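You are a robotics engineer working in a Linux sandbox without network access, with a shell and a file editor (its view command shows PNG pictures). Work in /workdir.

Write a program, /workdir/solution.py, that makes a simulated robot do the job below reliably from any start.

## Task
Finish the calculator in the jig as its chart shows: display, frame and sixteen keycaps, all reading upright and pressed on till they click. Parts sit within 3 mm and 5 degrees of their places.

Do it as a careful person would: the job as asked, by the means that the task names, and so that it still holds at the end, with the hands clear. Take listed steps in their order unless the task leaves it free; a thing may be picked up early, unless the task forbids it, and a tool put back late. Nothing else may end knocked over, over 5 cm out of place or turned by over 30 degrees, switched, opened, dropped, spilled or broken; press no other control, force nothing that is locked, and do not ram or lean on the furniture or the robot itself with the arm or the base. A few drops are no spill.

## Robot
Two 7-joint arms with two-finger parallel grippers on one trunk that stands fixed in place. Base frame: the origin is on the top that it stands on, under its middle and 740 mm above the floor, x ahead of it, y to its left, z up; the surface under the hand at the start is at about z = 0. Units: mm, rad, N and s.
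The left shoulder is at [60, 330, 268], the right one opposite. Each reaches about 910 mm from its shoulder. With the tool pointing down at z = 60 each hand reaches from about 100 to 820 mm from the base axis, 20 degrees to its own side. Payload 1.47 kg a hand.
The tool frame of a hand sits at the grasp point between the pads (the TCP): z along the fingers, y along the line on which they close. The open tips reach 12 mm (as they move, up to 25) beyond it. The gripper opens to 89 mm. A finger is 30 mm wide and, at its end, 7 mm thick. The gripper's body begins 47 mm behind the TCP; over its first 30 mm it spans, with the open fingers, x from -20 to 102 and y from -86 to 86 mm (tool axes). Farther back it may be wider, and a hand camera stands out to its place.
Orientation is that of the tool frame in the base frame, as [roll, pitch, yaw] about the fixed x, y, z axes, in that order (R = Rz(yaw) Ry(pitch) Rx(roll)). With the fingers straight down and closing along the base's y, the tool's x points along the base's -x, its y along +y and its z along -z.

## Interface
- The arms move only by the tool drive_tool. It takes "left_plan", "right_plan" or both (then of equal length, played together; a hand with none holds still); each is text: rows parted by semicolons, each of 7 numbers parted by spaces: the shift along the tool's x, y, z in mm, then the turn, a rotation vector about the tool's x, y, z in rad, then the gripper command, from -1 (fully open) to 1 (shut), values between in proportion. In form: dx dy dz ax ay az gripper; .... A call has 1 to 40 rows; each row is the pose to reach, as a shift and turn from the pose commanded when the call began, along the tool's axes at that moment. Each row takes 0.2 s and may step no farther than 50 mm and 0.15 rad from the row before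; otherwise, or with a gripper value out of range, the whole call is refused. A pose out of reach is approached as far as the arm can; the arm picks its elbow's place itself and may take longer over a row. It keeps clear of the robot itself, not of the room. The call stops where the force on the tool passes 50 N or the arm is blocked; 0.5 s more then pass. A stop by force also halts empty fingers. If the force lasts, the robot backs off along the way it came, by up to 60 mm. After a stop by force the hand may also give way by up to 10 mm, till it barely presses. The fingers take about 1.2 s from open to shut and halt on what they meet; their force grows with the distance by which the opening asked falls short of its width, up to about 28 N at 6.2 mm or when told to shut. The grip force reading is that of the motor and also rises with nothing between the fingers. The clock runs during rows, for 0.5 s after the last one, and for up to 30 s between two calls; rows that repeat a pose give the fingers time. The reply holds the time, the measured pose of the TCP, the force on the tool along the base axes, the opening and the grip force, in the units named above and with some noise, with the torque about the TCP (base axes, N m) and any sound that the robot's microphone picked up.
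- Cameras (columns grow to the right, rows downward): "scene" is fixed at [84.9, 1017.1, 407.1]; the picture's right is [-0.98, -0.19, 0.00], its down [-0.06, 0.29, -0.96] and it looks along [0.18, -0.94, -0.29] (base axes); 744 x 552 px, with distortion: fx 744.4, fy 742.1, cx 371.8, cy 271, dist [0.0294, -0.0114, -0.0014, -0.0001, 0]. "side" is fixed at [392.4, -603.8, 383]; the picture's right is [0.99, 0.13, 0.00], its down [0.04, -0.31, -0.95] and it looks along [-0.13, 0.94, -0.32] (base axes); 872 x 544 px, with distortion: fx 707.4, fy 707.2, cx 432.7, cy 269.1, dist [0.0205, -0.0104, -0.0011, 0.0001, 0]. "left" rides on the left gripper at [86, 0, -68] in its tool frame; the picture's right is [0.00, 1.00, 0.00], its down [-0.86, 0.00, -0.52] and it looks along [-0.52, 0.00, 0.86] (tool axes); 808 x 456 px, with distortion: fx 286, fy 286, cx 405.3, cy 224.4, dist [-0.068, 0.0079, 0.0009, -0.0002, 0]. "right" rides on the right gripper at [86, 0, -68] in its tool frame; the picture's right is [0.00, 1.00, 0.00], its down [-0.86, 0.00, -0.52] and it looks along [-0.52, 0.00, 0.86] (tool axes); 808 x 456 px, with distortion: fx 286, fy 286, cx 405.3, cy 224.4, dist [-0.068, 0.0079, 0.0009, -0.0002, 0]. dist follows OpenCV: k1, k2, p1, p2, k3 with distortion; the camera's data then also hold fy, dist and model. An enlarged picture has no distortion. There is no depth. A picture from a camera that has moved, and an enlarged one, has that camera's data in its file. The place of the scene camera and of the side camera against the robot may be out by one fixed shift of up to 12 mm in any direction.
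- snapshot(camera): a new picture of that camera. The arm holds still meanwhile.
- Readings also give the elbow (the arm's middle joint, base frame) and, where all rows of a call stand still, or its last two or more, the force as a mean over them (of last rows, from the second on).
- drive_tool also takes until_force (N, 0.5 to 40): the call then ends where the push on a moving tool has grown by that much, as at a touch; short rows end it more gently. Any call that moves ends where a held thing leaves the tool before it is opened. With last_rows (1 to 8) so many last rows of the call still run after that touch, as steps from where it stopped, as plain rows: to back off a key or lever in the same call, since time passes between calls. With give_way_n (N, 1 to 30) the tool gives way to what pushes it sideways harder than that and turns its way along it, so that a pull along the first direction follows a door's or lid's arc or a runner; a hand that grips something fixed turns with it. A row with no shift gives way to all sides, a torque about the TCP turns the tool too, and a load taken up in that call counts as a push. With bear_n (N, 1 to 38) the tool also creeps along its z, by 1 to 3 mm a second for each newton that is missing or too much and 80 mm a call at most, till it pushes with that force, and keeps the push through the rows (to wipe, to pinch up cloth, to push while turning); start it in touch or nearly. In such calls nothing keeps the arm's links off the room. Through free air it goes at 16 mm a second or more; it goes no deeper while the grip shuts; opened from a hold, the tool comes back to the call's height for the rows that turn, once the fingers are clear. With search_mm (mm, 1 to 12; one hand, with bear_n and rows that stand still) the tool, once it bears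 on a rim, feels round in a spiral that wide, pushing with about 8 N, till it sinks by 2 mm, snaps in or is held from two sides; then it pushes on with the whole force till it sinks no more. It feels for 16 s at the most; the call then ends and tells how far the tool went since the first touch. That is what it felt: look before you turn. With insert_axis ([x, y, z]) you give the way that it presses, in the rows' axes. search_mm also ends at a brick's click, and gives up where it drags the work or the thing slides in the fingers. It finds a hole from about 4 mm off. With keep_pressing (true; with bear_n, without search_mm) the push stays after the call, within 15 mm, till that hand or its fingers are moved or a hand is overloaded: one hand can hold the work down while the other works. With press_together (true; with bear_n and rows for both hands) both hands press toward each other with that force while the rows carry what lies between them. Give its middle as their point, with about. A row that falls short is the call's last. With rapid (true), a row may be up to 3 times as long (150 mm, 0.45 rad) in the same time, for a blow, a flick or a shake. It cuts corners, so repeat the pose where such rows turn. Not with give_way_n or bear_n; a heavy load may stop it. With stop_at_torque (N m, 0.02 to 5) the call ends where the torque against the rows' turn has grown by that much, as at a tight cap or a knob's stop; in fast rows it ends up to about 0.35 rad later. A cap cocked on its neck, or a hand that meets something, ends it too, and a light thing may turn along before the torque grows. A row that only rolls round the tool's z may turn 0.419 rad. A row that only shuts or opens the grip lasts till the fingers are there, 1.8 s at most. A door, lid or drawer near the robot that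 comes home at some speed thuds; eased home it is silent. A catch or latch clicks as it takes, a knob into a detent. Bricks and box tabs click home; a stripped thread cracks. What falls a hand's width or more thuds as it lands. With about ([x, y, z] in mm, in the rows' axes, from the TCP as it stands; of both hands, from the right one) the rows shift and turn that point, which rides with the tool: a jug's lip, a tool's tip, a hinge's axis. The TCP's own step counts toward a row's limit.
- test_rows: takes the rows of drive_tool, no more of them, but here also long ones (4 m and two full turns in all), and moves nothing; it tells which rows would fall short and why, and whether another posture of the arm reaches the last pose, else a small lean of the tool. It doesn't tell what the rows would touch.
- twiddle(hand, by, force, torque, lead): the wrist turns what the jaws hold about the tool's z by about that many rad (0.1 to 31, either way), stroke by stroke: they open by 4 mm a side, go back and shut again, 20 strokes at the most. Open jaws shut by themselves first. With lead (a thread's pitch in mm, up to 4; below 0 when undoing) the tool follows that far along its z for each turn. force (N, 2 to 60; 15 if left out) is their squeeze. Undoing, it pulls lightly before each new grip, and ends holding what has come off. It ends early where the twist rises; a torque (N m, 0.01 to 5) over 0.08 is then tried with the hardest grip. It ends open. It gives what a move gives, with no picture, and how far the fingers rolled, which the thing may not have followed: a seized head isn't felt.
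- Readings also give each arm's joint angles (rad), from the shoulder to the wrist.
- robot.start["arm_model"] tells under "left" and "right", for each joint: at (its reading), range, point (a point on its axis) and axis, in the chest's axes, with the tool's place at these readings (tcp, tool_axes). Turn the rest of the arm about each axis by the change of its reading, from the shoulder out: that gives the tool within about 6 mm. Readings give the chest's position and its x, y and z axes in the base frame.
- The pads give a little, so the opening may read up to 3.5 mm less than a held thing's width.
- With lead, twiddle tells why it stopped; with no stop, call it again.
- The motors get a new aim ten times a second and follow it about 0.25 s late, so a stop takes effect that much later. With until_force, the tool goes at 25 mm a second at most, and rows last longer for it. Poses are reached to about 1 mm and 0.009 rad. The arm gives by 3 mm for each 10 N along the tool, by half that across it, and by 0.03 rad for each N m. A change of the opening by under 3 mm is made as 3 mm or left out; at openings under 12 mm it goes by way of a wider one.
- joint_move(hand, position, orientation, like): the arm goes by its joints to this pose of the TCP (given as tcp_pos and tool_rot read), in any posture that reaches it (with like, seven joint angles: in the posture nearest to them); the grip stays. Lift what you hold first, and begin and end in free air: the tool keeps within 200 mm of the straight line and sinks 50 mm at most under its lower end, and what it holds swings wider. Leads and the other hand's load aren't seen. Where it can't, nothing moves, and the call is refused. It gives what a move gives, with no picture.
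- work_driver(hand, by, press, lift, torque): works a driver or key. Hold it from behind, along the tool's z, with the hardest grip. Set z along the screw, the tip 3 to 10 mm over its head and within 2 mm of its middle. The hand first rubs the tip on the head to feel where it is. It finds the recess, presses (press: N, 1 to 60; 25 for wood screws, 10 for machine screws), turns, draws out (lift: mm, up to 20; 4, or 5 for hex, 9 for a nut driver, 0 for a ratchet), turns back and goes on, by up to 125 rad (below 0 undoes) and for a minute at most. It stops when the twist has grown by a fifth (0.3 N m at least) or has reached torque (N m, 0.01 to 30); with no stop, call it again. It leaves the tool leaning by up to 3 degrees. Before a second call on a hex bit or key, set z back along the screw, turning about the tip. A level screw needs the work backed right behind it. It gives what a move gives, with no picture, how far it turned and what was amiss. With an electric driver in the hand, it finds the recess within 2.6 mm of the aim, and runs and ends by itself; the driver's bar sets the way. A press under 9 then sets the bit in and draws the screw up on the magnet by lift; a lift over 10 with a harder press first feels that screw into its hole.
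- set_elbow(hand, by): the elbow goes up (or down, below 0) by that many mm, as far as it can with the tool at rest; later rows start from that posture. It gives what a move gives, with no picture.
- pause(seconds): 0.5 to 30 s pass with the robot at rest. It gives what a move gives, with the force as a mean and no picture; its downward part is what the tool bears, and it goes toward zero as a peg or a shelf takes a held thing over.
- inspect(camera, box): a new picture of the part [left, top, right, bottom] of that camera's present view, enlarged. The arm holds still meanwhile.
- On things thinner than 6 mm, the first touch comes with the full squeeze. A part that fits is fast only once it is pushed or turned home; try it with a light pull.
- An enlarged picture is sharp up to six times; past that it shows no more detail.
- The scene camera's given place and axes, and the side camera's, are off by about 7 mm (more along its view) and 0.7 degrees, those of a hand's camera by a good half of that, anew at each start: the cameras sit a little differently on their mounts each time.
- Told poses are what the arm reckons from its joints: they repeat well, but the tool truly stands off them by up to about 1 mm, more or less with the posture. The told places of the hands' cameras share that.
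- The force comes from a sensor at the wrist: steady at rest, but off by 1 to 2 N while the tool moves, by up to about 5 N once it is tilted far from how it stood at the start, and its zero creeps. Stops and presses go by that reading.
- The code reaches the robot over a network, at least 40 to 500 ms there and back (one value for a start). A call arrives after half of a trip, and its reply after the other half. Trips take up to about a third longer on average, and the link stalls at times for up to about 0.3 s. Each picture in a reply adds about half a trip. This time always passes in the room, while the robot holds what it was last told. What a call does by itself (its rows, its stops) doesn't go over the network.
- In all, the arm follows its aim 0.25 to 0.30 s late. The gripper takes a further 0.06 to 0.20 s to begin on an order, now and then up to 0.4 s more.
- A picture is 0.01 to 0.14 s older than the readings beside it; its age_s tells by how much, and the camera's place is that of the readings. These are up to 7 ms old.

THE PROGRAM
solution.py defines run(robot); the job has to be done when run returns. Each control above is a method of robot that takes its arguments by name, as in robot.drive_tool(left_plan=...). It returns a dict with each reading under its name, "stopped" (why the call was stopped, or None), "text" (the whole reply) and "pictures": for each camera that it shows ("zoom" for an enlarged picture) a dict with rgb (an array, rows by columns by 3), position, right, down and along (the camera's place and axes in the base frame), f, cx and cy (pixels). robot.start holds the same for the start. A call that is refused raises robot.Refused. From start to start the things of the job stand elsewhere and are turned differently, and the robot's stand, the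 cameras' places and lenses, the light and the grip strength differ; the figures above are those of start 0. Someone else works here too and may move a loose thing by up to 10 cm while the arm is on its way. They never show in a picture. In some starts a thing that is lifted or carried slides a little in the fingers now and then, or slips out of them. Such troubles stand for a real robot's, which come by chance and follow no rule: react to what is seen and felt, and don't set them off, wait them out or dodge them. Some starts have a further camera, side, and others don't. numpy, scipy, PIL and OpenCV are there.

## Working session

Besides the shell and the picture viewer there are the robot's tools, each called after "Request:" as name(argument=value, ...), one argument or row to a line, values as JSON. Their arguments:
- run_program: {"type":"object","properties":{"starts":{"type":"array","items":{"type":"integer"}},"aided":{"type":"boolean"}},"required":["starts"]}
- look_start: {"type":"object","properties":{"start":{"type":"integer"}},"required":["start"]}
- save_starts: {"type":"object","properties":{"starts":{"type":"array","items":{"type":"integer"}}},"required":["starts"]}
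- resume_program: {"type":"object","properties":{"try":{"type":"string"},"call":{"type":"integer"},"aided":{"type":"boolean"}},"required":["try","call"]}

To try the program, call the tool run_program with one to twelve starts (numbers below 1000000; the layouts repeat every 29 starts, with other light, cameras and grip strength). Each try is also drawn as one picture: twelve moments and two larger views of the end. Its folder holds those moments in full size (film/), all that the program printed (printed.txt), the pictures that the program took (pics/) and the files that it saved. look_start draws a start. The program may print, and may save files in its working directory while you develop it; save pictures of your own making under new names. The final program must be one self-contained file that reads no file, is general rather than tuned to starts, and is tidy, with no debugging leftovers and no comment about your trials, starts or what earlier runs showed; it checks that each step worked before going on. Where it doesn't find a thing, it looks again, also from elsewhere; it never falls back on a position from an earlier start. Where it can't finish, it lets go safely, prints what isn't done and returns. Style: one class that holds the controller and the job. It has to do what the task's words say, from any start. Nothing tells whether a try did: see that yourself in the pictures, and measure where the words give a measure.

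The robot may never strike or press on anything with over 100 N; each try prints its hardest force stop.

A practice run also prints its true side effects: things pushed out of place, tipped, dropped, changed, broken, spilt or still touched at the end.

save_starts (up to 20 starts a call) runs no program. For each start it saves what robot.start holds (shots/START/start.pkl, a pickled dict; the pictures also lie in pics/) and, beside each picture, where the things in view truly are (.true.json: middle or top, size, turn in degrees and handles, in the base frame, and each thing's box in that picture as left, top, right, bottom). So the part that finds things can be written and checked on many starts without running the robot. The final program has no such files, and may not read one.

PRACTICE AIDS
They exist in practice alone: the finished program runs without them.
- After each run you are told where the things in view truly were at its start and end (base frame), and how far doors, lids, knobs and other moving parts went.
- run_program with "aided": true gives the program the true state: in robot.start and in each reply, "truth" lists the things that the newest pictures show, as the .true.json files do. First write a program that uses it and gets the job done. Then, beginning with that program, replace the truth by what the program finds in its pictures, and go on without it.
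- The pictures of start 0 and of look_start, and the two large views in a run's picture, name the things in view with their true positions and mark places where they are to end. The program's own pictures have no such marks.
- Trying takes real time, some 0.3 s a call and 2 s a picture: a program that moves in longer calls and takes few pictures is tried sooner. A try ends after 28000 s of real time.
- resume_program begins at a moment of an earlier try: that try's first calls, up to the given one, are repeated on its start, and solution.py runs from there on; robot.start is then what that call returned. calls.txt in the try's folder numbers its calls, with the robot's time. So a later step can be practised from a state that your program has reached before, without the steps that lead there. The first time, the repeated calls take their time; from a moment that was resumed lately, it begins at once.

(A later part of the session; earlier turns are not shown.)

View /tmp/s1.png

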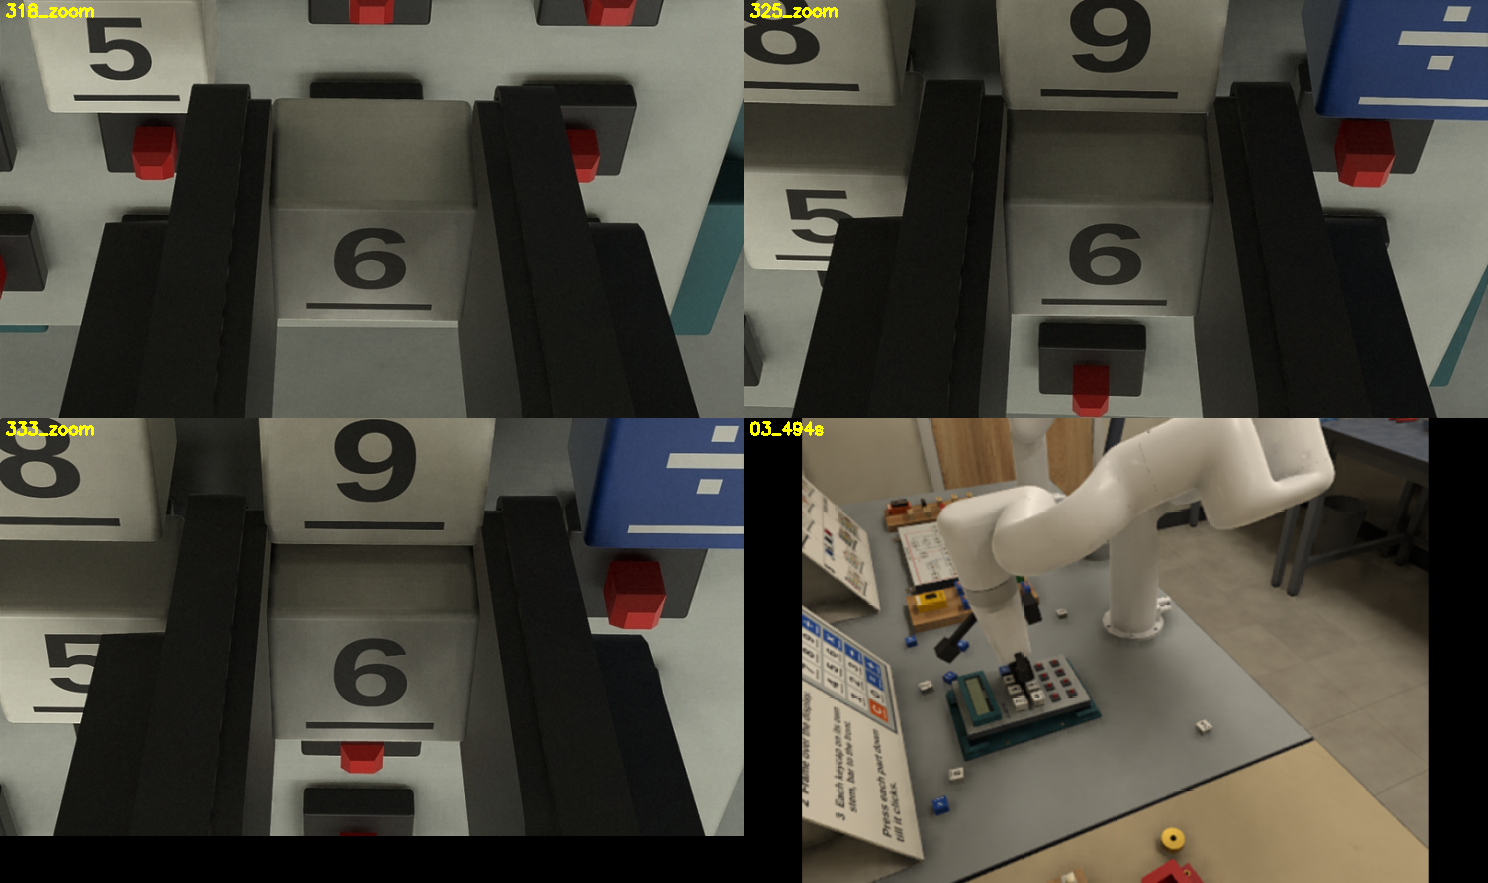

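```bash
cd /workdir; ls; cat mk.sh lg.sh; cat dev/vision.py
```

```text
ba1.npy
ba1.py
base.py
cal.py
dev
lg.sh
meas.py
mk.sh
mont.py
ov.py
ov2.py
pics
pl.sh
probe1.py
probe2.py
probe3.py
probe4.py
probe5.py
probe6.py
prof.py
runs
sheet.py
shots
solution.py
start0
vt.py
#!/bin/bash
cd /workdir; cat dev/vision.py dev/job.py dev/trace.py "$@" > solution.py; python3 -c "import solution"
#!/bin/bash
# lg.sh run [all]
d=$(ls -d /workdir/runs/*_start$1 | tail -1); echo $d
if [ -n "$2" ]; then cut -c1-${3:-260} $d/printed.txt; else grep -v -E '\.\.(drive|test)' $d/printed.txt | cut -c1-330; fi
"""Finishes the calculator kit: display, frame and sixteen keycaps."""

from types import SimpleNamespace

import cv2
import numpy as np
from scipy.optimize import least_squares
from scipy.spatial.transform import Rotation

PI = np.pi
UP = np.array([0.0, 0.0, 1.0])

# The kit. Board axes: origin under the keypad's middle, x toward the display, y to the left.
# A part's pose is that of the middle of its top face, with x the way its print reads up.
KEYPAD = "789/456x123-C0=+"
STEMS = np.array([[(1.5 - row) * 29, (1.5 - col) * 28, 27.8] for row in range(4) for col in range(4)])
SIZE = {"display": (32, 100, 11), "frame": (44, 112, 14), **dict.fromkeys(KEYPAD, (19, 19, 13))}
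SEAT = {"display": (99.5, 0, 32), "frame": (99.5, 0, 35),
        **{key: (x, y, 38) for key, (x, y, _) in zip(KEYPAD, STEMS)}}
FRAME_SOLID = [((side * 19.5, 0, -7), (2.5, 56, 7)) for side in (-1, 1)] + [
    ((0, side * 53.5, -7), (22, 2.5, 7)) for side in (-1, 1)] + [
    ((side * 17.75, 0, -1), (4.25, 56, 1)) for side in (-1, 1)] + [
    ((0, side * 51, -1), (22, 5, 1)) for side in (-1, 1)]
CHART_HALF_WIDTH = 210

# The print of each key: stroke width and strokes, as "right,up" in mm from its middle.
GLYPHS = {
    "7": (1.5, "-2.5,5.5 2.6,5.4 0.2,0.9 -0.7,-1.1 -0.9,-2.7"),
    "8": (1.4, "-1.2,1.5 -2.6,3.7 -1.7,5.4 0.7,5.7 2.3,4.3 1.2,1.7 -1.2,1.7 -2.7,-0.2 "
               "-2.2,-2.2 -0.2,-2.9 1.9,-2.2 2.5,-0.2 0.9,1.8"),
    "9": (1.5, "2.4,1.5 -1,0.7 -2.5,1.8 -2.5,4.6 -0.4,5.7 1.7,4.9 2.4,1 1.5,-2 -0.6,-2.8 -2.3,-1.9"),
    "/": (1.8, "-3.4,2.1 3,2.1 | -0.3,5.3 -0.3,5.1 | -0.3,-0.9 -0.2,-1.1"),
    "4": (1.4, "1.6,-2.8 1.6,5.6 0.5,5.3 -3.2,-0.6 3,-0.8"),
    "5": (1.5, "2.1,5.7 -2.1,5.6 -2.4,1.8 0.8,2.4 2.5,1 2.1,-1.9 -0.4,-2.9 -2.5,-1.6"),
    "6": (1.5, "-2.6,1.3 0.6,2.1 2.3,1 2.1,-1.8 0.1,-2.8 -1.9,-1.9 -2.7,1.5 -1.9,4.8 0.2,5.7 1.9,4.8"),
    "x": (1.7, "-2.7,4.7 2.7,-0.6 | 2.7,4.7 -2.7,-0.6"),
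    "1": (1.6, "-2.2,4.5 0.4,5.6 0.3,-2.7 | -2.2,-2.7 2.7,-2.7"),
    "2": (1.5, "-2.5,4.3 -0.8,5.7 1.8,5.1 2.2,2.8 -2,-1.3 -2.7,-2.6 2.4,-2.7"),
    "3": (1.5, "-2.5,4.4 -0.6,5.7 1.9,5 2,2.8 -0.2,1.5 2.3,0.2 2.1,-2.1 -0.7,-2.8 -2.7,-1.4"),
    "-": (2.3, "-2.5,1.4 2.6,1.4"),
    "C": (1.5, "3.1,3.9 1.3,5.1 -1.5,4.8 -3,3 -2.9,-0.4 -1.3,-2 1.4,-2.2 3.1,-0.9"),
    "0": (1.6, "-0.5,5.6 -2,4.7 -2.6,1.1 -1.9,-2 0,-2.8 1.7,-1.9 2.3,1.1 1.9,4.5 0.7,5.5"),
    "=": (1.4, "-2.4,3.9 2.4,3.9 | -2.4,0.6 2.4,0.6"),
    "+": (1.8, "-3,2 3,2 | 0,5.1 0,-1.1"),
}
BAR = (0.9, "-5.5,-6.42 5.5,-6.42")

# The robot: the axis of each arm, round posts as (axis, radius, height), and the bracket between them.
ARM_AXIS = {"left": np.array([60.0, 330.0]), "right": np.array([60.0, -330.0])}
POSTS = [(axis, radius, height) for axis in ARM_AXIS.values() for radius, height in ((64, 13), (52, 300))] + [
    (np.zeros(2), 58, 85)]
BRACKET = ((-130, -40, 70), (75, 40, 125))
MOST_TWIST = 2.95


def wrap(angle):
    return (angle + PI) % (2 * PI) - PI


def spin(x=0.0, y=0.0, z=0.0):
    """The rotation matrix of a rotation vector."""
    return cv2.Rodrigues(np.array([x, y, z], float))[0]


def rigid(position, rotation=np.eye(3)):
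    pose = np.eye(4)
    pose[:3, :3], pose[:3, 3] = rotation, position
    return pose


def level(x, y, z, yaw=0.0):
    return rigid((x, y, z), spin(z=yaw))


def offset(change):
    """The pose of a shift and a rotation vector."""
    return rigid(change[:3], spin(*change[3:]))


def carry(pose, points):
    return np.asarray(points, float) @ pose[:3, :3].T + pose[:3, 3]


def yaw_of(pose):
    return np.arctan2(pose[1, 0], pose[0, 0])


def camera_view(picture, mount, balance):
    """A picture with its camera's data, corrected for the camera's seat and colour cast."""
    axes = np.stack([picture["right"], picture["down"], picture["along"]], 1)
    return SimpleNamespace(
        rgb=cv2.GaussianBlur((picture["rgb"] * balance).astype(np.float32), (0, 0), 0.7),
        pose=rigid(picture["position"], axes) @ offset(mount),
        focal=np.array([picture["f"], picture.get("fy", picture["f"])]),
        centre=np.array([picture["cx"], picture["cy"]]), dist=picture.get("dist"))


def project(view, points):
    seen = (points - view.pose[:3, 3]) @ view.pose[:3, :3]
    flat = seen[..., :2] / np.maximum(seen[..., 2:], 1.0)
    if view.dist is not None:
        k1, k2, p1, p2, k3 = view.dist
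        x, y = flat[..., 0], flat[..., 1]
        r = x * x + y * y
        flat = np.stack([x * k + 2 * p1 * x * y + p2 * (r + 2 * x * x),
                         y * k + p1 * (r + 2 * y * y) + 2 * p2 * x * y], -1)
    return view.centre + view.focal * flat


def colours(view, points):
    """The picture's colours at a grid or list of points; black outside the picture."""
    pixels = project(view, points).astype(np.float32)
    rgb = cv2.remap(view.rgb, pixels.reshape(len(points), -1, 2), None, cv2.INTER_LINEAR)
    return rgb.reshape(points.shape)


def grey(rgb):
    return (rgb[..., 0] + rgb[..., 1] + rgb[..., 2]) / 765


def red(rgb):
    r, g, b = rgb[..., 0], rgb[..., 1], rgb[..., 2]
    return np.clip((r - np.maximum(g, b) - 2 * np.maximum(g - b, 0)) / (r + 20), 0, 1)


def teal(rgb):
    r, g, b = rgb[..., 0], rgb[..., 1], rgb[..., 2]
    return np.clip((np.minimum(g, b) - r - 0.5 * np.maximum(abs(g - b) - 0.15 * g, 0)) / (g + 4), 0.08, 0.3)


def plane(low, high, step, z=0.0):
    x, y = np.meshgrid(*(np.arange(a, b + step / 2, step) for a, b in zip(low, high)), indexing="ij")
    return np.stack([x, y, np.full_like(x, z)], -1)


def pattern(points, values, tone):
    """What a tone is to read at points of a part, up to brightness, contrast and even shading."""
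    points = points.reshape(-1, 3)
    shading = np.linalg.qr(np.c_[np.ones(len(points)), points[:, :2]])[0]
    made = SimpleNamespace(points=points, tone=tone, shading=shading)
    made.values = normalised(made, values.ravel())
    return made


def normalised(pat, values):
    values = values - pat.shading @ (pat.shading.T @ values)
    return values / np.sqrt(values @ values + 1e-5 * len(values))


def soft(inside, blur):
    return 0.5 + 0.5 * np.tanh(inside / (2 * blur))


def patch(points, x_range, half_y, blur):
    x, y = points[..., 0], points[..., 1]
    return soft(np.minimum(np.minimum(x - x_range[0], x_range[1] - x), half_y - abs(y)), blur)


def ink(points, width, strokes):
    spots = np.stack([-points[..., 1], points[..., 0]], -1)
    away = np.full(points.shape[:-1], np.inf)
    for stroke in strokes.split("|"):
        corners = np.array([corner.split(",") for corner in stroke.split()], float)
        for a, b in zip(corners, corners[1:]):
            along = np.clip((spots - a) @ (b - a) / ((b - a) @ (b - a)), 0, 1)
            away = np.minimum(away, np.linalg.norm(spots - a - along[..., None] * (b - a), axis=-1))
    return soft(width / 2 - away, 0.22)


def shadow(points, solid, eye, blur):
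    """Which points of a grid lie in the outline of a solid made of boxes, seen from eye."""
    rays = points - eye + 1e-6
    hit = np.zeros(points.shape[:-1], bool)
    for middle, half in solid:
        a, b = (np.subtract(middle, half) - eye) / rays, (np.add(middle, half) - eye) / rays
        hit |= np.minimum(a, b).max(-1) < np.maximum(a, b).min(-1)
    return cv2.GaussianBlur(hit.astype(float), (0, 0), blur)


def make_patterns():
    face = plane((-8, -8), (8, 8), 0.4)
    made = {key: pattern(face, (-1 if key.isdigit() else 1) * (ink(face, *GLYPHS[key]) + ink(face, *BAR)), grey)
            for key in KEYPAD}
    strip = plane((-2.2, -8.4), (2.2, 8.4), 0.2)
    made["bar"] = pattern(strip, ink(strip - (6.42, 0, 0), *BAR), grey)
    face = plane((-14.7, -48.3), (14.7, 48.3), 0.7)
    made["display"] = pattern(
        face, patch(face, (-7.7, 11.5), 44, 0.3) + 0.4 * patch(face, (-12.2, -8.3), 9, 0.3), grey)
    face = plane((-28, -62), (28, 62), 1.0)
    made["frame"] = pattern(face, shadow(face, FRAME_SOLID, 1e4 * UP, 2), teal)
    face = plane((-58, -56), (58, 56), 1.0)
    away = np.linalg.norm(face[:, :, None, :2] - STEMS[:, :2], axis=-1).min(-1)
    made["keypad"] = pattern(face, soft(3.5 - away, 0.8), red)
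    face = plane((-9, -240), (9, 240), 1.0)
    made["chart"] = pattern(face, patch(face, (0, 50), CHART_HALF_WIDTH, 0.8), grey)
    return made


PATTERNS = make_patterns()


def looks_of(name, view, pose):
    """The pattern of a part at about this pose; the frame's is its outline from this camera."""
    if name != "frame":
        return PATTERNS[name]
    eye = carry(np.linalg.inv(pose), view.pose[:3, 3])
    face = plane((-35, -70), (35, 70), 0.35)
    inside = shadow(face, FRAME_SOLID, eye, 1.2)
    near = abs(cv2.GaussianBlur(inside, (0, 0), 7) - 0.5) < 0.42
    return pattern(face[::2, ::2][near[::2, ::2]], inside[::2, ::2][near[::2, ::2]], teal)


def reading(view, pat, pose):
    return normalised(pat, pat.tone(colours(view, carry(pose, pat.points))))


def match(view, pat, pose):
    return reading(view, pat, pose) @ pat.values


def fit(view, pat, pose, free=(0, 1, 5)):
    """Refines a pose along the free ones of its own shifts and turns; gives the match and the pose."""
    reach = abs(pat.points).max()
    steps = np.diag([0.2] * 3 + [0.2 / reach] * 3)[list(free)]
    for _ in range(25):
        here = reading(view, pat, pose)
        slopes = np.stack([reading(view, pat, pose @ offset(step)) - reading(view, pat, pose @ offset(-step))
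                           for step in steps], 1) / 2
        change = np.linalg.lstsq(slopes, pat.values / max(here @ pat.values, 0.4) - here, rcond=None)[0]
        pose = pose @ offset(change / max(1.0, abs(change).max() / 6) @ steps)
        if abs(change).max() < 0.1:
            break
    return match(view, pat, pose), pose


def scan(view, pat, low, high, z, yaws, step, least, either_sign=False):
    """Level poses within a rectangle at height z where a pattern shows, the best first."""
    reach = int(np.ceil(np.linalg.norm(pat.points, axis=1).max() / step))
    grid = plane(np.subtract(low, reach * step), np.add(high, reach * step), step, z)
    image = pat.tone(colours(view, grid)).astype(np.float32)
    best, best_yaw = np.zeros((2, *image.shape), np.float32)
    for yaw in yaws:
        cells = tuple(np.rint(pat.points @ spin(z=yaw).T / step).astype(int)[:, :2].T + reach)
        kernel, weight = np.zeros((2, 2 * reach + 1, 2 * reach + 1), np.float32)
        np.add.at(kernel, cells, pat.values / np.sqrt(len(pat.values)))
        np.add.at(weight, cells, 1 / len(pat.values))
        spread = cv2.filter2D(image * image, -1, weight) - cv2.filter2D(image, -1, weight) ** 2
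        score = cv2.filter2D(image, -1, kernel) / np.sqrt(np.maximum(spread, 0) + 2e-4)
        score = abs(score) if either_sign else score
        best_yaw[score > best] = yaw
        best = np.maximum(best, score)
    peaks = (best > least) & (best == cv2.dilate(best, np.ones((reach | 1, reach | 1), np.uint8)))
    peaks[:reach] = peaks[-reach:] = peaks[:, :reach] = peaks[:, -reach:] = False
    order = np.argsort(-best[peaks])
    return [level(*spot, yaw) for spot, yaw in zip(grid[peaks][order], best_yaw[peaks][order])]


def read_keys(view, low, high, z):
    """The keys that lie print up within a rectangle with their tops at height z: {name: (match, pose)}."""
    prints = np.array([PATTERNS[key].values for key in KEYPAD])
    found = []
    for bar in scan(view, PATTERNS["bar"], low, high, z, np.arange(0, PI, PI / 24), 0.6, 0.5, True):
        for pose in (bar @ level(6.42, 0, 0), bar @ level(-6.42, 0, 0, PI)):
            for least in (0.5, 0.7):
                scores = prints @ reading(view, PATTERNS["0"], pose)
                if scores.max() < least:
                    break
                key = KEYPAD[scores.argmax()]
                score, pose = fit(view, PATTERNS[key], pose)
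            else:
                found.append((score, key, pose))
    keys = {}
    for score, key, pose in sorted(found, key=lambda entry: -entry[0]):
        apart = all(np.linalg.norm(pose[:2, 3] - other[:2, 3]) > 15 for _, other in keys.values())
        if score > 0.8 and apart and key not in keys:
            keys[key] = (score, pose)
    return keys


def read_long_part(view, name, low, high, z):
    """The display or the frame within a rectangle with its top at height z, as (match, pose)."""
    best = (0.0, None)
    for rough in scan(view, PATTERNS[name], low, high, z, np.arange(0, PI, PI / 36), 1.5, 0.45)[:3]:
        for pose in (rough, rough @ level(3.8, 0, 0, PI)) if name == "display" else (rough,):
            pat = looks_of(name, view, pose)
            pose = max((pose @ level(x, y, 0) for x in range(-8, 9, 2) for y in range(-8, 9, 2)),
                       key=lambda moved: match(view, pat, moved))
            for _ in range(2):
                score, pose = fit(view, looks_of(name, view, pose), pose)
            best = max(best, (score, pose), key=lambda entry: entry[0])
    return best


def stem_pixel(view, point):
    """Where the red stem that stands near this point shows in the picture, or None."""
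    for _ in range(3):
        grid = plane(point[:2] - 7, point[:2] + 7, 0.25, point[2])
        weight = np.clip((red(colours(view, grid)) - 0.2) / 0.2, 0, 1)
        if not 15 < weight.sum() / 16 < 90:
            return None
        point = (grid * weight[..., None]).sum((0, 1)) / weight.sum()
    return project(view, point)


def tool_pose(position, heading, pitch=0.0):
    """Fingers down with the camera toward heading; a positive pitch raises the camera."""
    return rigid(position, spin(z=heading) @ np.diag([1.0, -1.0, -1.0]) @ spin(y=pitch))


def tip_reach(opening):
    return np.sqrt(55 ** 2 - (opening / 2 - 9) ** 2) - 30


def box_points(low, high, spacing):
    """Points over the surface of a box."""
    axes = [np.linspace(a, b, int(np.ceil((b - a) / spacing)) + 1) for a, b in zip(low, high)]
    points = np.stack(np.meshgrid(*axes), -1).reshape(-1, 3)
    return points[((points == low) | (points == high)).any(1)]


def hand_points(opening):
    """The surface of the gripper and its camera, in the tool's axes."""
    inner, tip = opening / 2, tip_reach(opening)
    finger = np.vstack([box_points((-15, inner, tip - 11), (15, inner + 7, tip), 5),
                        box_points((-15, inner, -15), (15, inner + 13, tip - 11), 10),
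                        box_points((-18, inner, -45), (18, inner + 28, -15), 20)])
    links = 55 + 0.35 * opening
    return np.vstack([finger, finger * (1, -1, 1),
                      box_points((-20, -links, -75), (20, links, -45), 22),
                      box_points((-27, -52, -85), (27, 52, -45), 22),
                      box_points((-55, -52, -180), (40, 52, -85), 30),
                      box_points((66, -20, -90), (104, 20, -47), 20),
                      box_points((40, -15, -150), (80, 15, -90), 30)])


def block(pose, low, high):
    """An obstacle: a box between two corners in the axes of a pose."""
    return np.linalg.inv(pose @ rigid(np.add(low, high) / 2)), np.subtract(high, low) / 2


def part_block(name, pose):
    x, y, z = SIZE[name]
    return block(pose, (-x / 2, -y / 2, -z), (x / 2, y / 2, 0))


def part_points(name):
    x, y, z = SIZE[name]
    return box_points((-x / 2, -y / 2, -z), (x / 2, y / 2, 0), 10)


def clearance(points, blocks):
    """The least distance from the points to the blocks and to the robot's posts; below 0 inside."""
    least = np.inf
    for inverse, half in blocks:
        out = abs(carry(inverse, points)) - half
        least = min(least, (np.linalg.norm(np.maximum(out, 0), axis=1) + np.minimum(out.max(1), 0)).min())
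    for axis, radius, height in POSTS:
        out = np.maximum(np.linalg.norm(points[:, :2] - axis, axis=1) - radius, points[:, 2] - height)
        least = min(least, out.min())
    return least
```

```bash
cd /workdir; cat dev/job.py; cat dev/trace.py
```

```text
class Assembler:
    """Controls the robot and builds the calculator."""

    def __init__(self, robot):
        self.robot = robot
        self.state = dict(robot.start)
        self.hand = "left"
        self.opening = 88.9
        self.mount = np.zeros(6)
        self.balance = np.ones(3)
        self.lens = None
        self.board = None
        self.chart = None
        self.loose = {}
        self.seated = []
        self.held = None

    # Moving

    def tool(self):
        rotation = Rotation.from_euler("xyz", self.state[self.hand + "_tool_rot"]).as_matrix()
        return rigid(self.state[self.hand + "_tcp_pos"], rotation)

    def bearing(self, position):
        x, y = np.asarray(position)[:2] - ARM_AXIS[self.hand]
        return np.arctan2(y, x)

    def twist(self, pose):
        """How far the camera is turned from pointing away from the arm's axis."""
        return wrap(yaw_of(pose) - self.bearing(pose[:3, 3]))

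    def plan_text(self, changes):
        grip = np.clip(1 - self.opening / 44.45, -1, 1)
        rows = (" ".join(f"{value:.4f}" for value in (*change, grip)) for change in changes)
        return {self.hand + "_plan": "; ".join(rows)}

    def changes_to(self, poses):
        back = np.linalg.inv(self.tool())
        changes, before = [], np.zeros(3)
        for pose in poses:
            step = back @ pose
            turn = Rotation.from_matrix(step[:3, :3]).as_rotvec()
            other = turn * (1 - 2 * PI / max(np.linalg.norm(turn), 1e-6))
            before = min((turn, other), key=lambda vector: np.linalg.norm(vector - before))
            changes.append(np.r_[step[:3, 3], before])
        return changes

    def drive(self, changes, **options):
        """Runs rows; tells whether they ran to their end."""
        self.state.update(self.robot.drive_tool(**self.plan_text(changes), **options))
        return not self.state["stopped"]

    def set_opening(self, opening):
        rows = 2 + int(abs(opening - self.state[self.hand + "_width"]) / 14)
        self.opening = opening
        self.drive([np.zeros(6)] * rows)

    def follow(self, poses):
        """Goes through the poses; tells whether the last one was reached."""
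        for first in range(0, len(poses), 22):
            leg = poses[first:first + 22]
            if not self.drive(self.changes_to(leg + leg[-1:])):
                return False
            miss = self.changes_to(leg[-1:])[0]
            if np.linalg.norm(miss[:3]) > 6 or np.linalg.norm(miss[3:]) > 0.025:
                return False
        return True

    def glide(self, goal, step=30.0, **options):
        """Goes straight to a pose; tells whether nothing stopped it."""
        change = self.changes_to([goal])[0]
        rows = int(max(np.linalg.norm(change[:3]) / step, np.linalg.norm(change[3:]) / 0.12)) + 1
        return self.drive([change * row / rows for row in range(1, rows + 1)], **options)

    def settle(self, goal):
        """Goes straight to a pose and takes out what is left of the error."""
        for _ in range(3):
            if not self.glide(goal):
                return False
            miss = self.changes_to([goal])[0]
            if np.linalg.norm(miss[:3]) < 0.6 and np.linalg.norm(miss[3:]) < 0.008:
                break
        return True

    def open_ground(self, position):
        """The nearest place where the hand can turn clear of the chart, the bracket and its own arm."""
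        x, y, z = position
        if z < 200 and self.chart is not None:
            x = min(x, self.chart[0, 3] - 100)
        x = max(x, min(200, 400 - abs(y)))
        out = np.array([x, y]) - ARM_AXIS[self.hand]
        return np.r_[ARM_AXIS[self.hand] + out * max(1, 225 / np.linalg.norm(out)), z]

    def route(self, goal, start=None):
        """Poses that lead out to open ground, turn the wrist there, pass over the jig and end at the goal."""
        start = self.tool() if start is None else start
        wrist = self.state[self.hand + "_joint angles"][6] * np.sign(ARM_AXIS[self.hand][1])
        turns = np.array([[self.twist(pose), np.arcsin(pose[2, 0])] for pose in (start, goal)])
        if abs(turns[0, 0]) > MOST_TWIST:
            turns[0, 0] = wrist + wrap(turns[0, 0] - wrist)
        out, back = self.open_ground(start[:3, 3]), self.open_ground(goal[:3, 3])
        places = np.vstack([np.linspace(start[:3, 3], out, 40),
                            [self.open_ground(place) for place in np.linspace(out, back, 200)],
                            np.linspace(back, goal[:3, 3], 40)])
        twist, pitch = np.vstack([[turns[0]] * 40, np.linspace(*turns, 200), [turns[1]] * 40]).T
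        heading = twist + np.unwrap([self.bearing(place) for place in places])
        if self.board is not None:
            places[1:-1, 2] = np.maximum(places[:, 2], self.safe_height(places))[1:-1]
        effort = np.maximum(np.linalg.norm(np.diff(places, axis=0), axis=1) / (26 if self.held else 36),
                            np.hypot(np.diff(heading), np.diff(pitch)) / 0.115)
        effort = np.r_[0, np.cumsum(effort + 1e-6)]
        marks = np.linspace(0, effort[-1], int(effort[-1]) + 2)[1:-1]
        way = np.array([np.interp(marks, effort, column) for column in (*places.T, heading, pitch)]).T
        return [tool_pose(row[:3], *row[3:]) for row in way] + [goal]

    def safe_height(self, places):
        """The lowest height of the tool at which it and its load pass over the loose parts and the jig."""
        spots = carry(np.linalg.inv(self.board), places)[:, :2]
        gap = np.linalg.norm(np.maximum(abs(spots - (32, 0)) - (107, 80), 0), axis=1)
        reach = 65 if self.held and self.held.name not in KEYPAD else 30
        return np.interp(gap, (reach, reach + 30), (82, 55))

    def travel(self, goal):
        return self.follow(self.route(goal))

    def can_follow(self, poses):
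        every = len(poses) // 30 + 1
        changes = self.changes_to(poses)
        reply = self.robot.test_rows(**self.plan_text(changes[every - 1:-2:every] + changes[-2:]))
        return "fall short" not in reply["text"]

    # Looking

    def wide_view(self):
        picture = self.robot.snapshot(camera=self.hand)["pictures"][self.hand]
        view = camera_view(picture, self.mount, self.balance)
        self.lens = SimpleNamespace(seat=np.linalg.inv(self.tool()) @ view.pose, focal=view.focal,
                                    centre=view.centre, dist=view.dist, size=picture["rgb"].shape[1::-1])
        return view

    def close_picture(self, points, margin=6):
        """An enlarged picture that takes in the points."""
        self.lens.pose = self.tool() @ self.lens.seat
        pixels = project(self.lens, points.reshape(-1, 3))
        middle = (pixels.min(0) + pixels.max(0)) / 2
        half = np.maximum(np.ptp(pixels, axis=0) / 2 + margin, (68, 38))
        low = np.clip(middle - half, 0, np.subtract(self.lens.size, 40))
        high = np.clip(middle + half, low + 39, np.subtract(self.lens.size, 1))
        return self.robot.inspect(camera=self.hand, box=[int(v) for v in (*low, *high)])["pictures"]["zoom"]

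    def close_view(self, points, margin=6):
        return camera_view(self.close_picture(points, margin), self.mount, self.balance)

    def find_keypad(self, view, low, high):
        for pose in scan(view, PATTERNS["keypad"], low, high, STEMS[0, 2], np.radians(range(-40, 41, 4)), 2, 0.6):
            score, pose = fit(view, PATTERNS["keypad"], pose)
            if score > 0.7:
                return level(*pose[:2, 3], 0, yaw_of(pose))
        return None

    def find_board(self):
        """Parks the right arm, then looks along the table for the keypad's stems."""
        self.hand = "right"
        self.glide(rigid((0, 0, max(0, 330 - self.tool()[2, 3]))) @ self.tool())
        self.travel(tool_pose((300, -480, 340), 0.5))
        self.hand = "left"
        self.glide(rigid((0, 0, max(0, 300 - self.tool()[2, 3]))) @ self.tool())
        for y in (400, 170, 630, 280, 510, -60):
            self.travel(tool_pose((330, y, 300), PI / 2))
            view = self.wide_view()
            self.board = self.find_keypad(view, (180, y - 180), (480, y + 100))
            if self.board is not None:
                return
        raise RuntimeError("the calculator board was not found")

    def calibrate(self):
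        """Measures the board and the camera's seat together from views of the stems from all round."""
        middle = self.board[:3, 3]
        outward = self.bearing(middle)
        sights = []
        for twist, height, aside in ((2.3, 130, 0), (1.4, 160, -50), (0.2, 200, -130), (0, 130, 0),
                                     (-0.2, 200, 130), (-1.4, 160, 50), (-2.3, 130, 0)):
            if not self.travel(tool_pose(middle + spin(z=outward) @ (0, aside, height), outward + twist)):
                continue
            picture = self.close_picture(carry(self.board, STEMS), 36)
            view = camera_view(picture, self.mount, self.balance)
            seen = self.find_keypad(view, middle[:2] - 25, middle[:2] + 25)
            if seen is None:
                continue
            pixels = {index: stem_pixel(view, stem) for index, stem in enumerate(carry(seen, STEMS))}
            shown = [index for index in pixels if pixels[index] is not None]
            sights.append((view, STEMS[shown], np.array([pixels[index] for index in shown])))
            plate = np.median(colours(view, carry(seen, plane((-60, -60), (75, 60), 3, 21))), axis=(0, 1))
            if len(sights) == 1:
                balance = plate.mean() / plate
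        if len(sights) < 4:
            raise RuntimeError("the stems could not be measured")

        def misses(guess):
            board, seat = level(guess[0], guess[1], 0, guess[2]), offset(guess[3:])
            return np.concatenate([
                (project(SimpleNamespace(**{**vars(view), "pose": view.pose @ seat}), carry(board, stems))
                 - pixels).ravel() for view, stems, pixels in sights])

        best = least_squares(misses, np.r_[middle[:2], yaw_of(self.board), np.zeros(6)], loss="soft_l1").x
        self.board, self.mount, self.balance = level(best[0], best[1], 0, best[2]), best[3:], balance
        print("board", best.round(4), misses(best).std())

    def find_chart(self):
        """Finds the foot of the leaning chart; unseen, it is taken to stand right behind the jig."""
        guess = self.board @ level(230, 0, 0)
        self.chart = self.board @ level(200, 0, 0)
        self.travel(tool_pose(carry(self.board, (160, 0, 300)), yaw_of(self.board)))
        view = self.wide_view()
        yaws = yaw_of(guess) + np.radians(np.arange(-9, 9.1, 0.75))
        for pose in scan(view, PATTERNS["chart"], guess[:2, 3] - (50, 90), guess[:2, 3] + (50, 90), 0, yaws, 2, 0.5)[:1]:
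            score, self.chart = fit(view, PATTERNS["chart"], pose)
            print("chart", score, (np.linalg.inv(self.board) @ self.chart)[:2, 3], yaw_of(self.chart))

    def note(self, name, pose):
        self.loose[name] = pose

    def wanted(self):
        return [name for name in SIZE if name not in self.seated and name not in self.loose]

    def read_table(self, low, high, view=None):
        """Notes the keys that lie on the table within a rectangle."""
        view = view or self.close_view(plane(np.subtract(low, 10), np.add(high, 10), 10, 13))
        keys = read_keys(view, low, high, 13)
        for key, (_, pose) in keys.items():
            if key not in self.seated:
                self.note(key, pose)
        return keys

    def survey(self, side):
        """Looks over the whole work area in strips, with the camera to one side of the hand."""
        near, far = 10, self.board[0, 3] + 300
        middle = (near + far) / 2
        for strip in (-220, 0, 220):
            y = self.board[1, 3] + strip
            if not self.travel(tool_pose((310, y + 25 * side, 235), side * PI / 2)):
                continue
            view = self.wide_view()
            for name in {"display", "frame"} - set(self.seated):
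                score, pose = read_long_part(view, name, (near, y - 140), (far, y + 140), SIZE[name][2])
                if score > 0.86:
                    self.note(name, pose)
            for x_range in ((near, middle), (middle, far)):
                for y_range in ((y - 115, y), (y, y + 115)):
                    self.read_table(*zip(x_range, y_range))

    def locate(self, name):
        """Makes sure that a loose part's place is known, looking for it if it isn't."""
        for side in (1, -1):
            if name not in self.loose:
                self.survey(side)
        return name in self.loose

    def look_around(self, name, spot):
        """Looks for a part that is no longer where it was seen or held."""
        self.loose.pop(name, None)
        heading = PI / 2 if self.twist(self.tool()) > 0 else -PI / 2
        place = self.open_ground((spot[0], spot[1] + 30 * np.sign(heading), 220))
        if not self.travel(tool_pose((min(place[0], self.chart[0, 3] - 100), place[1], 220), heading)):
            return
        if name in KEYPAD:
            for y_range in ((spot[1] - 115, spot[1]), (spot[1], spot[1] + 115)):
                self.read_table(*zip((spot[0] - 115, spot[0] + 115), y_range))
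        else:
            score, pose = read_long_part(self.wide_view(), name, spot[:2] - 130, spot[:2] + 130, SIZE[name][2])
            if score > 0.86:
                self.note(name, pose)

    def look_closely(self, name):
        """Measures a loose part, and the keys beside it, from just above; tells whether it is there."""
        pose = self.loose.pop(name)
        spot = pose[:2, 3]
        if name in KEYPAD:
            self.read_table(spot - 36, spot + 36)
        else:
            view = self.close_view(carry(pose, part_points(name)), 30)
            score, pose = read_long_part(view, name, spot - 15, spot + 15, pose[2, 3])
            if score > 0.8:
                self.note(name, pose)
        return name in self.loose

    def look_at_held(self):
        """Measures how the held part sits in the fingers; tells whether it shows there."""
        name, tool = self.held.name, self.tool()
        pose = tool @ self.held.pose
        view = self.close_view(carry(pose, part_points(name)), 22)
        pat = looks_of(name, view, pose)
        middle = self.held.pose[:3, 3]
        tries = [tool @ rigid(middle + (slide, 0, 0), spin(y=tilt)) @ rigid(-middle) @ self.held.pose
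                 for slide in np.arange(-12, 12.1, 0.75) for tilt in (-0.4, -0.2, 0, 0.2, 0.4)]
        pose = max(tries, key=lambda tried: match(view, pat, tried))
        across = int(abs(self.held.pose[1, 1]) > 0.7)
        for _ in range(2):
            score, pose = fit(view, looks_of(name, view, pose), pose, (0, 1, 2, 3 + across, 5))
        if score > 0.75:
            self.held.pose = np.linalg.inv(tool) @ pose
        self.held.score = score
        return score > 0.75

    # Planning

    def seat(self, name):
        return self.board @ level(*SEAT[name])

    def obstacles(self, without):
        leaning = self.chart @ rigid((0, 0, 0), spin(y=PI / 6))
        return [block(np.eye(4), *BRACKET),
                block(leaning, (-5, -CHART_HALF_WIDTH - 10, -20), (200, CHART_HALF_WIDTH + 10, 320)),
                block(self.board, (-77, -81, -10), (141, 81, 22)),
                block(self.board, (-52, -50, 0), (52, 50, 25)),
                block(self.board, (-110, -500, -10), (180, -292, 20)),
                *(part_block(name, pose) for name, pose in self.loose.items() if name != without),
                *(part_block(name, self.seat(name)) for name in self.seated)]

    @staticmethod
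    def grasp(name, turn, pitch, slide):
        """A part's pose in the tool when taken at this turn, lean and shift along the fingers' width."""
        x, y, z = SIZE[name]
        width = x * abs(np.sin(turn)) + y * abs(np.cos(turn))
        tips = level(0, 0, max(z - 7.5, 2.5 + 14 * abs(np.sin(pitch))) - z, turn) @ tool_pose((slide, 0, 0), 0, pitch)
        return SimpleNamespace(name=name, width=width, opening=width + 11,
                               pose=np.linalg.inv(tips @ rigid((0, 0, -tip_reach(width)))))

    @staticmethod
    def backed_off(tool, rise=35):
        return tool @ rigid((0, 0, rise / tool[2, 2]))

    def room_for(self, grasp, part_pose, blocks):
        """The hand's least clearance at a part and on its last stretch from open ground."""
        tool = part_pose @ np.linalg.inv(grasp.pose)
        if abs(self.twist(tool)) > MOST_TWIST:
            return -np.inf
        above = self.backed_off(tool)
        way = [tool_pose(place, self.twist(above) + self.bearing(place), np.arcsin(above[2, 0]))
               for place in np.linspace(above[:3, 3], self.open_ground(above[:3, 3]), 4)[1:3]]
        points = hand_points(grasp.opening)
        return min(clearance(carry(tool, points), blocks),
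                   clearance(np.vstack([carry(pose, points) for pose in (above, *way)]), blocks[:2]))

    def reaches(self, tool):
        """Whether the arm gets from here to a pose of the tool by way of the pose above it."""
        return self.can_follow(self.route(self.backed_off(tool)) + [tool])

    def plan_direct(self, name):
        """A grasp that suits both where the part lies and its seat, or None."""
        pose, seat, blocks = self.loose[name], self.seat(name), self.obstacles(name)
        options = []
        for quarter in range(4) if name in KEYPAD else (1, 3):
            for pitch in (0, -0.2, 0.2):
                for slide in (0, -5, 5):
                    grasp = self.grasp(name, quarter * PI / 2, pitch, slide)
                    room = self.room_for(grasp, pose, blocks)
                    if room > 1.5 and abs(self.twist(seat @ np.linalg.inv(grasp.pose))) < MOST_TWIST - 0.1:
                        cost = 40 * abs(pitch) + abs(slide) + 2 * (1 - quarter % 2) + 1.5 * max(0, 8 - room)
                        options.append((cost + 0.3 * abs(self.twist(pose @ np.linalg.inv(grasp.pose))), grasp))
        for _, grasp in sorted(options, key=lambda option: option[0]):
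            back = np.linalg.inv(grasp.pose)
            if self.reaches(pose @ back) and self.reaches(seat @ back):
                return grasp
        return None

    def plan_rescue(self, name):
        """A leaning grasp that gets a part out of a tight place, or None."""
        pose, blocks = self.loose[name], self.obstacles(name)
        options = []
        for turn in np.arange(0, 2 * PI, PI / 12) if name in KEYPAD else (PI / 2, -PI / 2):
            for pitch in (0, -0.2, 0.2, -0.35, 0.35, -0.5, 0.5, -0.65, 0.65):
                for slide in (0, -5, 5, -9, 9) if name in KEYPAD else (0, -15, 15, -30, 30):
                    grasp = self.grasp(name, turn, pitch, slide)
                    room = self.room_for(grasp, pose, blocks)
                    if room > 1.0:
                        skew = abs(wrap(4 * turn)) / 4
                        options.append((10 * abs(pitch) + 0.5 * abs(slide) + 14 * skew + max(0, 6 - room), grasp))
        for _, grasp in sorted(options, key=lambda option: option[0])[:250]:
            if self.reaches(pose @ np.linalg.inv(grasp.pose)):
                return grasp
        return None

    # Handling

    def holding(self):
        return self.state[self.hand + "_width"] > 10

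    def pick(self, grasp):
        """Takes a loose part up with the grasp; tells whether it is in the fingers."""
        name, back = grasp.name, np.linalg.inv(grasp.pose)
        planned = self.loose[name]
        self.opening = grasp.opening
        if not self.travel(self.backed_off(planned @ back)):
            return False
        if not self.look_closely(name):
            self.look_around(name, planned[:3, 3])
            return False
        if name == "frame" and abs(wrap(yaw_of(self.loose[name]) - yaw_of(planned))) > PI / 2:
            self.loose[name] = self.loose[name] @ level(0, 0, 0, PI)
        pose = self.loose[name]
        if (np.linalg.norm(pose[:2, 3] - planned[:2, 3]) > 6 or abs(wrap(yaw_of(pose) - yaw_of(planned))) > 0.1
                or self.room_for(grasp, pose, self.obstacles(name)) < 0):
            return False
        tool = pose @ back
        self.settle(self.backed_off(tool, 14))
        if self.glide(tool, 5, until_force=8):
            self.set_opening(0)
        if self.opening == 0 and self.holding():
            self.held = grasp
            del self.loose[name]
            if self.glide(self.backed_off(self.tool(), 24), 8) and self.holding():
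                return True
        self.held = None
        self.set_opening(grasp.opening)
        self.glide(self.backed_off(tool))
        self.loose[name] = pose
        return False

    def free_spot(self, name):
        """A place on open ground near the hand where the part can lie well clear of everything."""
        blocks, here = self.obstacles(name), self.tool()[:3, 3]
        spots = plane((200, self.board[1, 3] - 230), (self.chart[0, 3] - 100, self.board[1, 3] + 230), 15, 8)
        spots = [spot for spot in spots.reshape(-1, 3) if np.linalg.norm(spot[:2] - ARM_AXIS[self.hand]) > 240]
        enough = SIZE[name][1] / 2 + 40
        return min(spots, key=lambda spot: np.linalg.norm(spot - here)
                   + 30 * max(0, enough - clearance(spot[None], blocks)))

    def set_aside(self):
        """Puts the held part down at a free spot."""
        grasp, spot = self.held, self.free_spot(self.held.name)
        tool = level(*spot[:2], SIZE[grasp.name][2]) @ np.linalg.inv(grasp.pose)
        heading = self.bearing(spot) + np.clip(self.twist(self.tool()), -2, 2)
        pose = level(*spot[:2], SIZE[grasp.name][2], heading - yaw_of(tool))
        tool = pose @ np.linalg.inv(grasp.pose)
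        if self.travel(self.backed_off(tool, 24)) and self.glide(rigid(6 * UP) @ tool):
            self.glide(rigid(-2 * UP) @ tool, 2, until_force=3)
        self.let_go(grasp.opening)
        self.note(grasp.name, pose)

    def let_go(self, opening):
        self.held = None
        self.set_opening(opening)
        self.glide(self.backed_off(self.tool(), 30), 12)

    def bear_down(self, force, **options):
        """Presses straight down; tells whether a click was heard."""
        down = self.tool()[:3, :3].T @ -UP
        self.drive([np.zeros(6)] * 3, bear_n=force, insert_axis=[float(v) for v in down], **options)
        return "snap" in self.state["text"]

    def press_home(self):
        """Carries the held part to its seat and presses it on; tells whether it clicked."""
        grasp, seat = self.held, self.seat(self.held.name)
        rim = 11 if grasp.name == "frame" else 6
        if not self.travel(rigid(28 * UP) @ seat @ np.linalg.inv(grasp.pose)):
            return False
        for search in (3, 4, 5):
            if not (self.holding() and self.look_at_held()):
                return False
            tool = seat @ np.linalg.inv(grasp.pose)
            if not self.settle(rigid((rim + 3) * UP) @ tool):
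                return False
            if self.bear_down(12, search_mm=search):
                return True
            if self.tool()[2, 3] - tool[2, 3] < rim - 2 and self.bear_down(28):
                return True
            self.glide(rigid(28 * UP) @ tool, 8)
        return False

    def install(self, name):
        """Gets one part onto its seat; tells whether it clicked home."""
        for _ in range(8):
            if not self.locate(name):
                return False
            grasp = self.plan_direct(name)
            direct = grasp is not None
            grasp = grasp or self.plan_rescue(name)
            if grasp is None:
                return False
            if not self.pick(grasp):
                continue
            if direct and self.look_at_held() and self.press_home():
                self.let_go(grasp.width + (3 if name in KEYPAD else 8))
                self.seated.append(name)
                return True
            if self.holding():
                self.set_aside()
            else:
                spot = self.tool()[:3, 3]
                self.let_go(88.9)
                self.look_around(name, spot)
        return False

    def build(self):
        self.find_board()
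        self.calibrate()
        self.find_chart()
        self.survey(-1)
        for name in ("display", "frame"):
            if not self.install(name):
                raise RuntimeError(f"the {name} could not be fitted")
        for _ in range(2):
            for key in KEYPAD:
                if key not in self.seated:
                    self.install(key)

    def run(self):
        try:
            self.build()
        except RuntimeError as error:
            print("Stopped:", error)
        self.travel(tool_pose(carry(self.board, (20, 0, 200)), PI / 2))
        self.close_view(carry(self.board, plane((-70, -70), (130, 70), 10, 30)))
        print("Not fitted:", [name for name in SIZE if name not in self.seated])


def run(robot):
    Assembler(robot).run()


import time as _t, functools as _f, traceback as _tb
np.set_printoptions(suppress=True, linewidth=200)
def _fmt(v):
    if isinstance(v,np.ndarray) and v.shape==(4,4): return '<%s h%.2f p%.2f>'%(v[:3,3].round(1),yaw_of(v),np.arcsin(v[2,0]))
    if isinstance(v,SimpleNamespace) and hasattr(v,'opening'): return 'G(%s w%.1f %s r%s)'%(v.name,v.width,v.pose[:3,3].round(2),(v.pose[:3,2].round(3),np.round(np.degrees(wrap(4*yaw_of(v.pose))/4),1)))
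    if isinstance(v,np.ndarray): return str(v.round(1))
    if isinstance(v,dict): return str({k:round(float(x[0]),2) for k,x in v.items()})
    return str(v)[:80]
_T0=_t.time(); _N=[0]
def _hook(name,after=None):
    f=getattr(Assembler,name,None)
    if f is None: return
    @_f.wraps(f)
    def g(self,*a,**k):
        r=f(self,*a,**k)
        print('%5.0f %4.0f'%(self.state['time_s'],_t.time()-_T0),name,*[_fmt(x) for x in a if not (isinstance(x,SimpleNamespace) and hasattr(x,'rgb'))],'->',_fmt(r),after(self) if after else '')
        return r
    setattr(Assembler,name,g)
for _n in 'install plan_direct plan_rescue pick set_aside look_around survey press_home recover find_tumbled turn_over press_down verify'.split(): _hook(_n)
_hook('look_at_held',lambda s:'%s %.3f'%(_fmt(s.held),getattr(s.held,'score',0)))
_hook('bear_down',lambda s:(s.tool()[:3,3].round(1),[l for l in s.state['text'].split('\n') if not l.startswith(('left','right','chest','time_s'))]))
_drive=Assembler.drive
def _d(self,ch,**o):
    r=_drive(self,ch,**o); h=self.hand
    ex=[l for l in self.state['text'].split('\n') if not l.startswith(('left','right','chest','time_s'))]
    print('%5.0f      ..drive'%self.state['time_s'],len(ch),o or '',_fmt(self.tool()),'F',self.state[h+'_ft_force'],'w',self.state[h+'_width'],'q',np.round(self.state[h+'_joint angles'],1),'elb',self.state[h+'_elbow'][2],ex or '')
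    return r
Assembler.drive=_d
_cf=Assembler.can_follow
def _c(self,poses):
    rob=self.robot; out=[]
    class P:
        def test_rows(s,**k): o=rob.test_rows(**k); out.append(o['text']); return o
    self.robot=P()
    try: r=_cf(self,poses)
    finally: self.robot=rob
    if not r: print('           ..test',_fmt(poses[-1]),out[0].replace('\n',' ')[:260])
    return r
Assembler.can_follow=_c
_run=run
def run(robot):
    try: _run(robot)
    except Exception: print(_tb.format_exc()); raise
```

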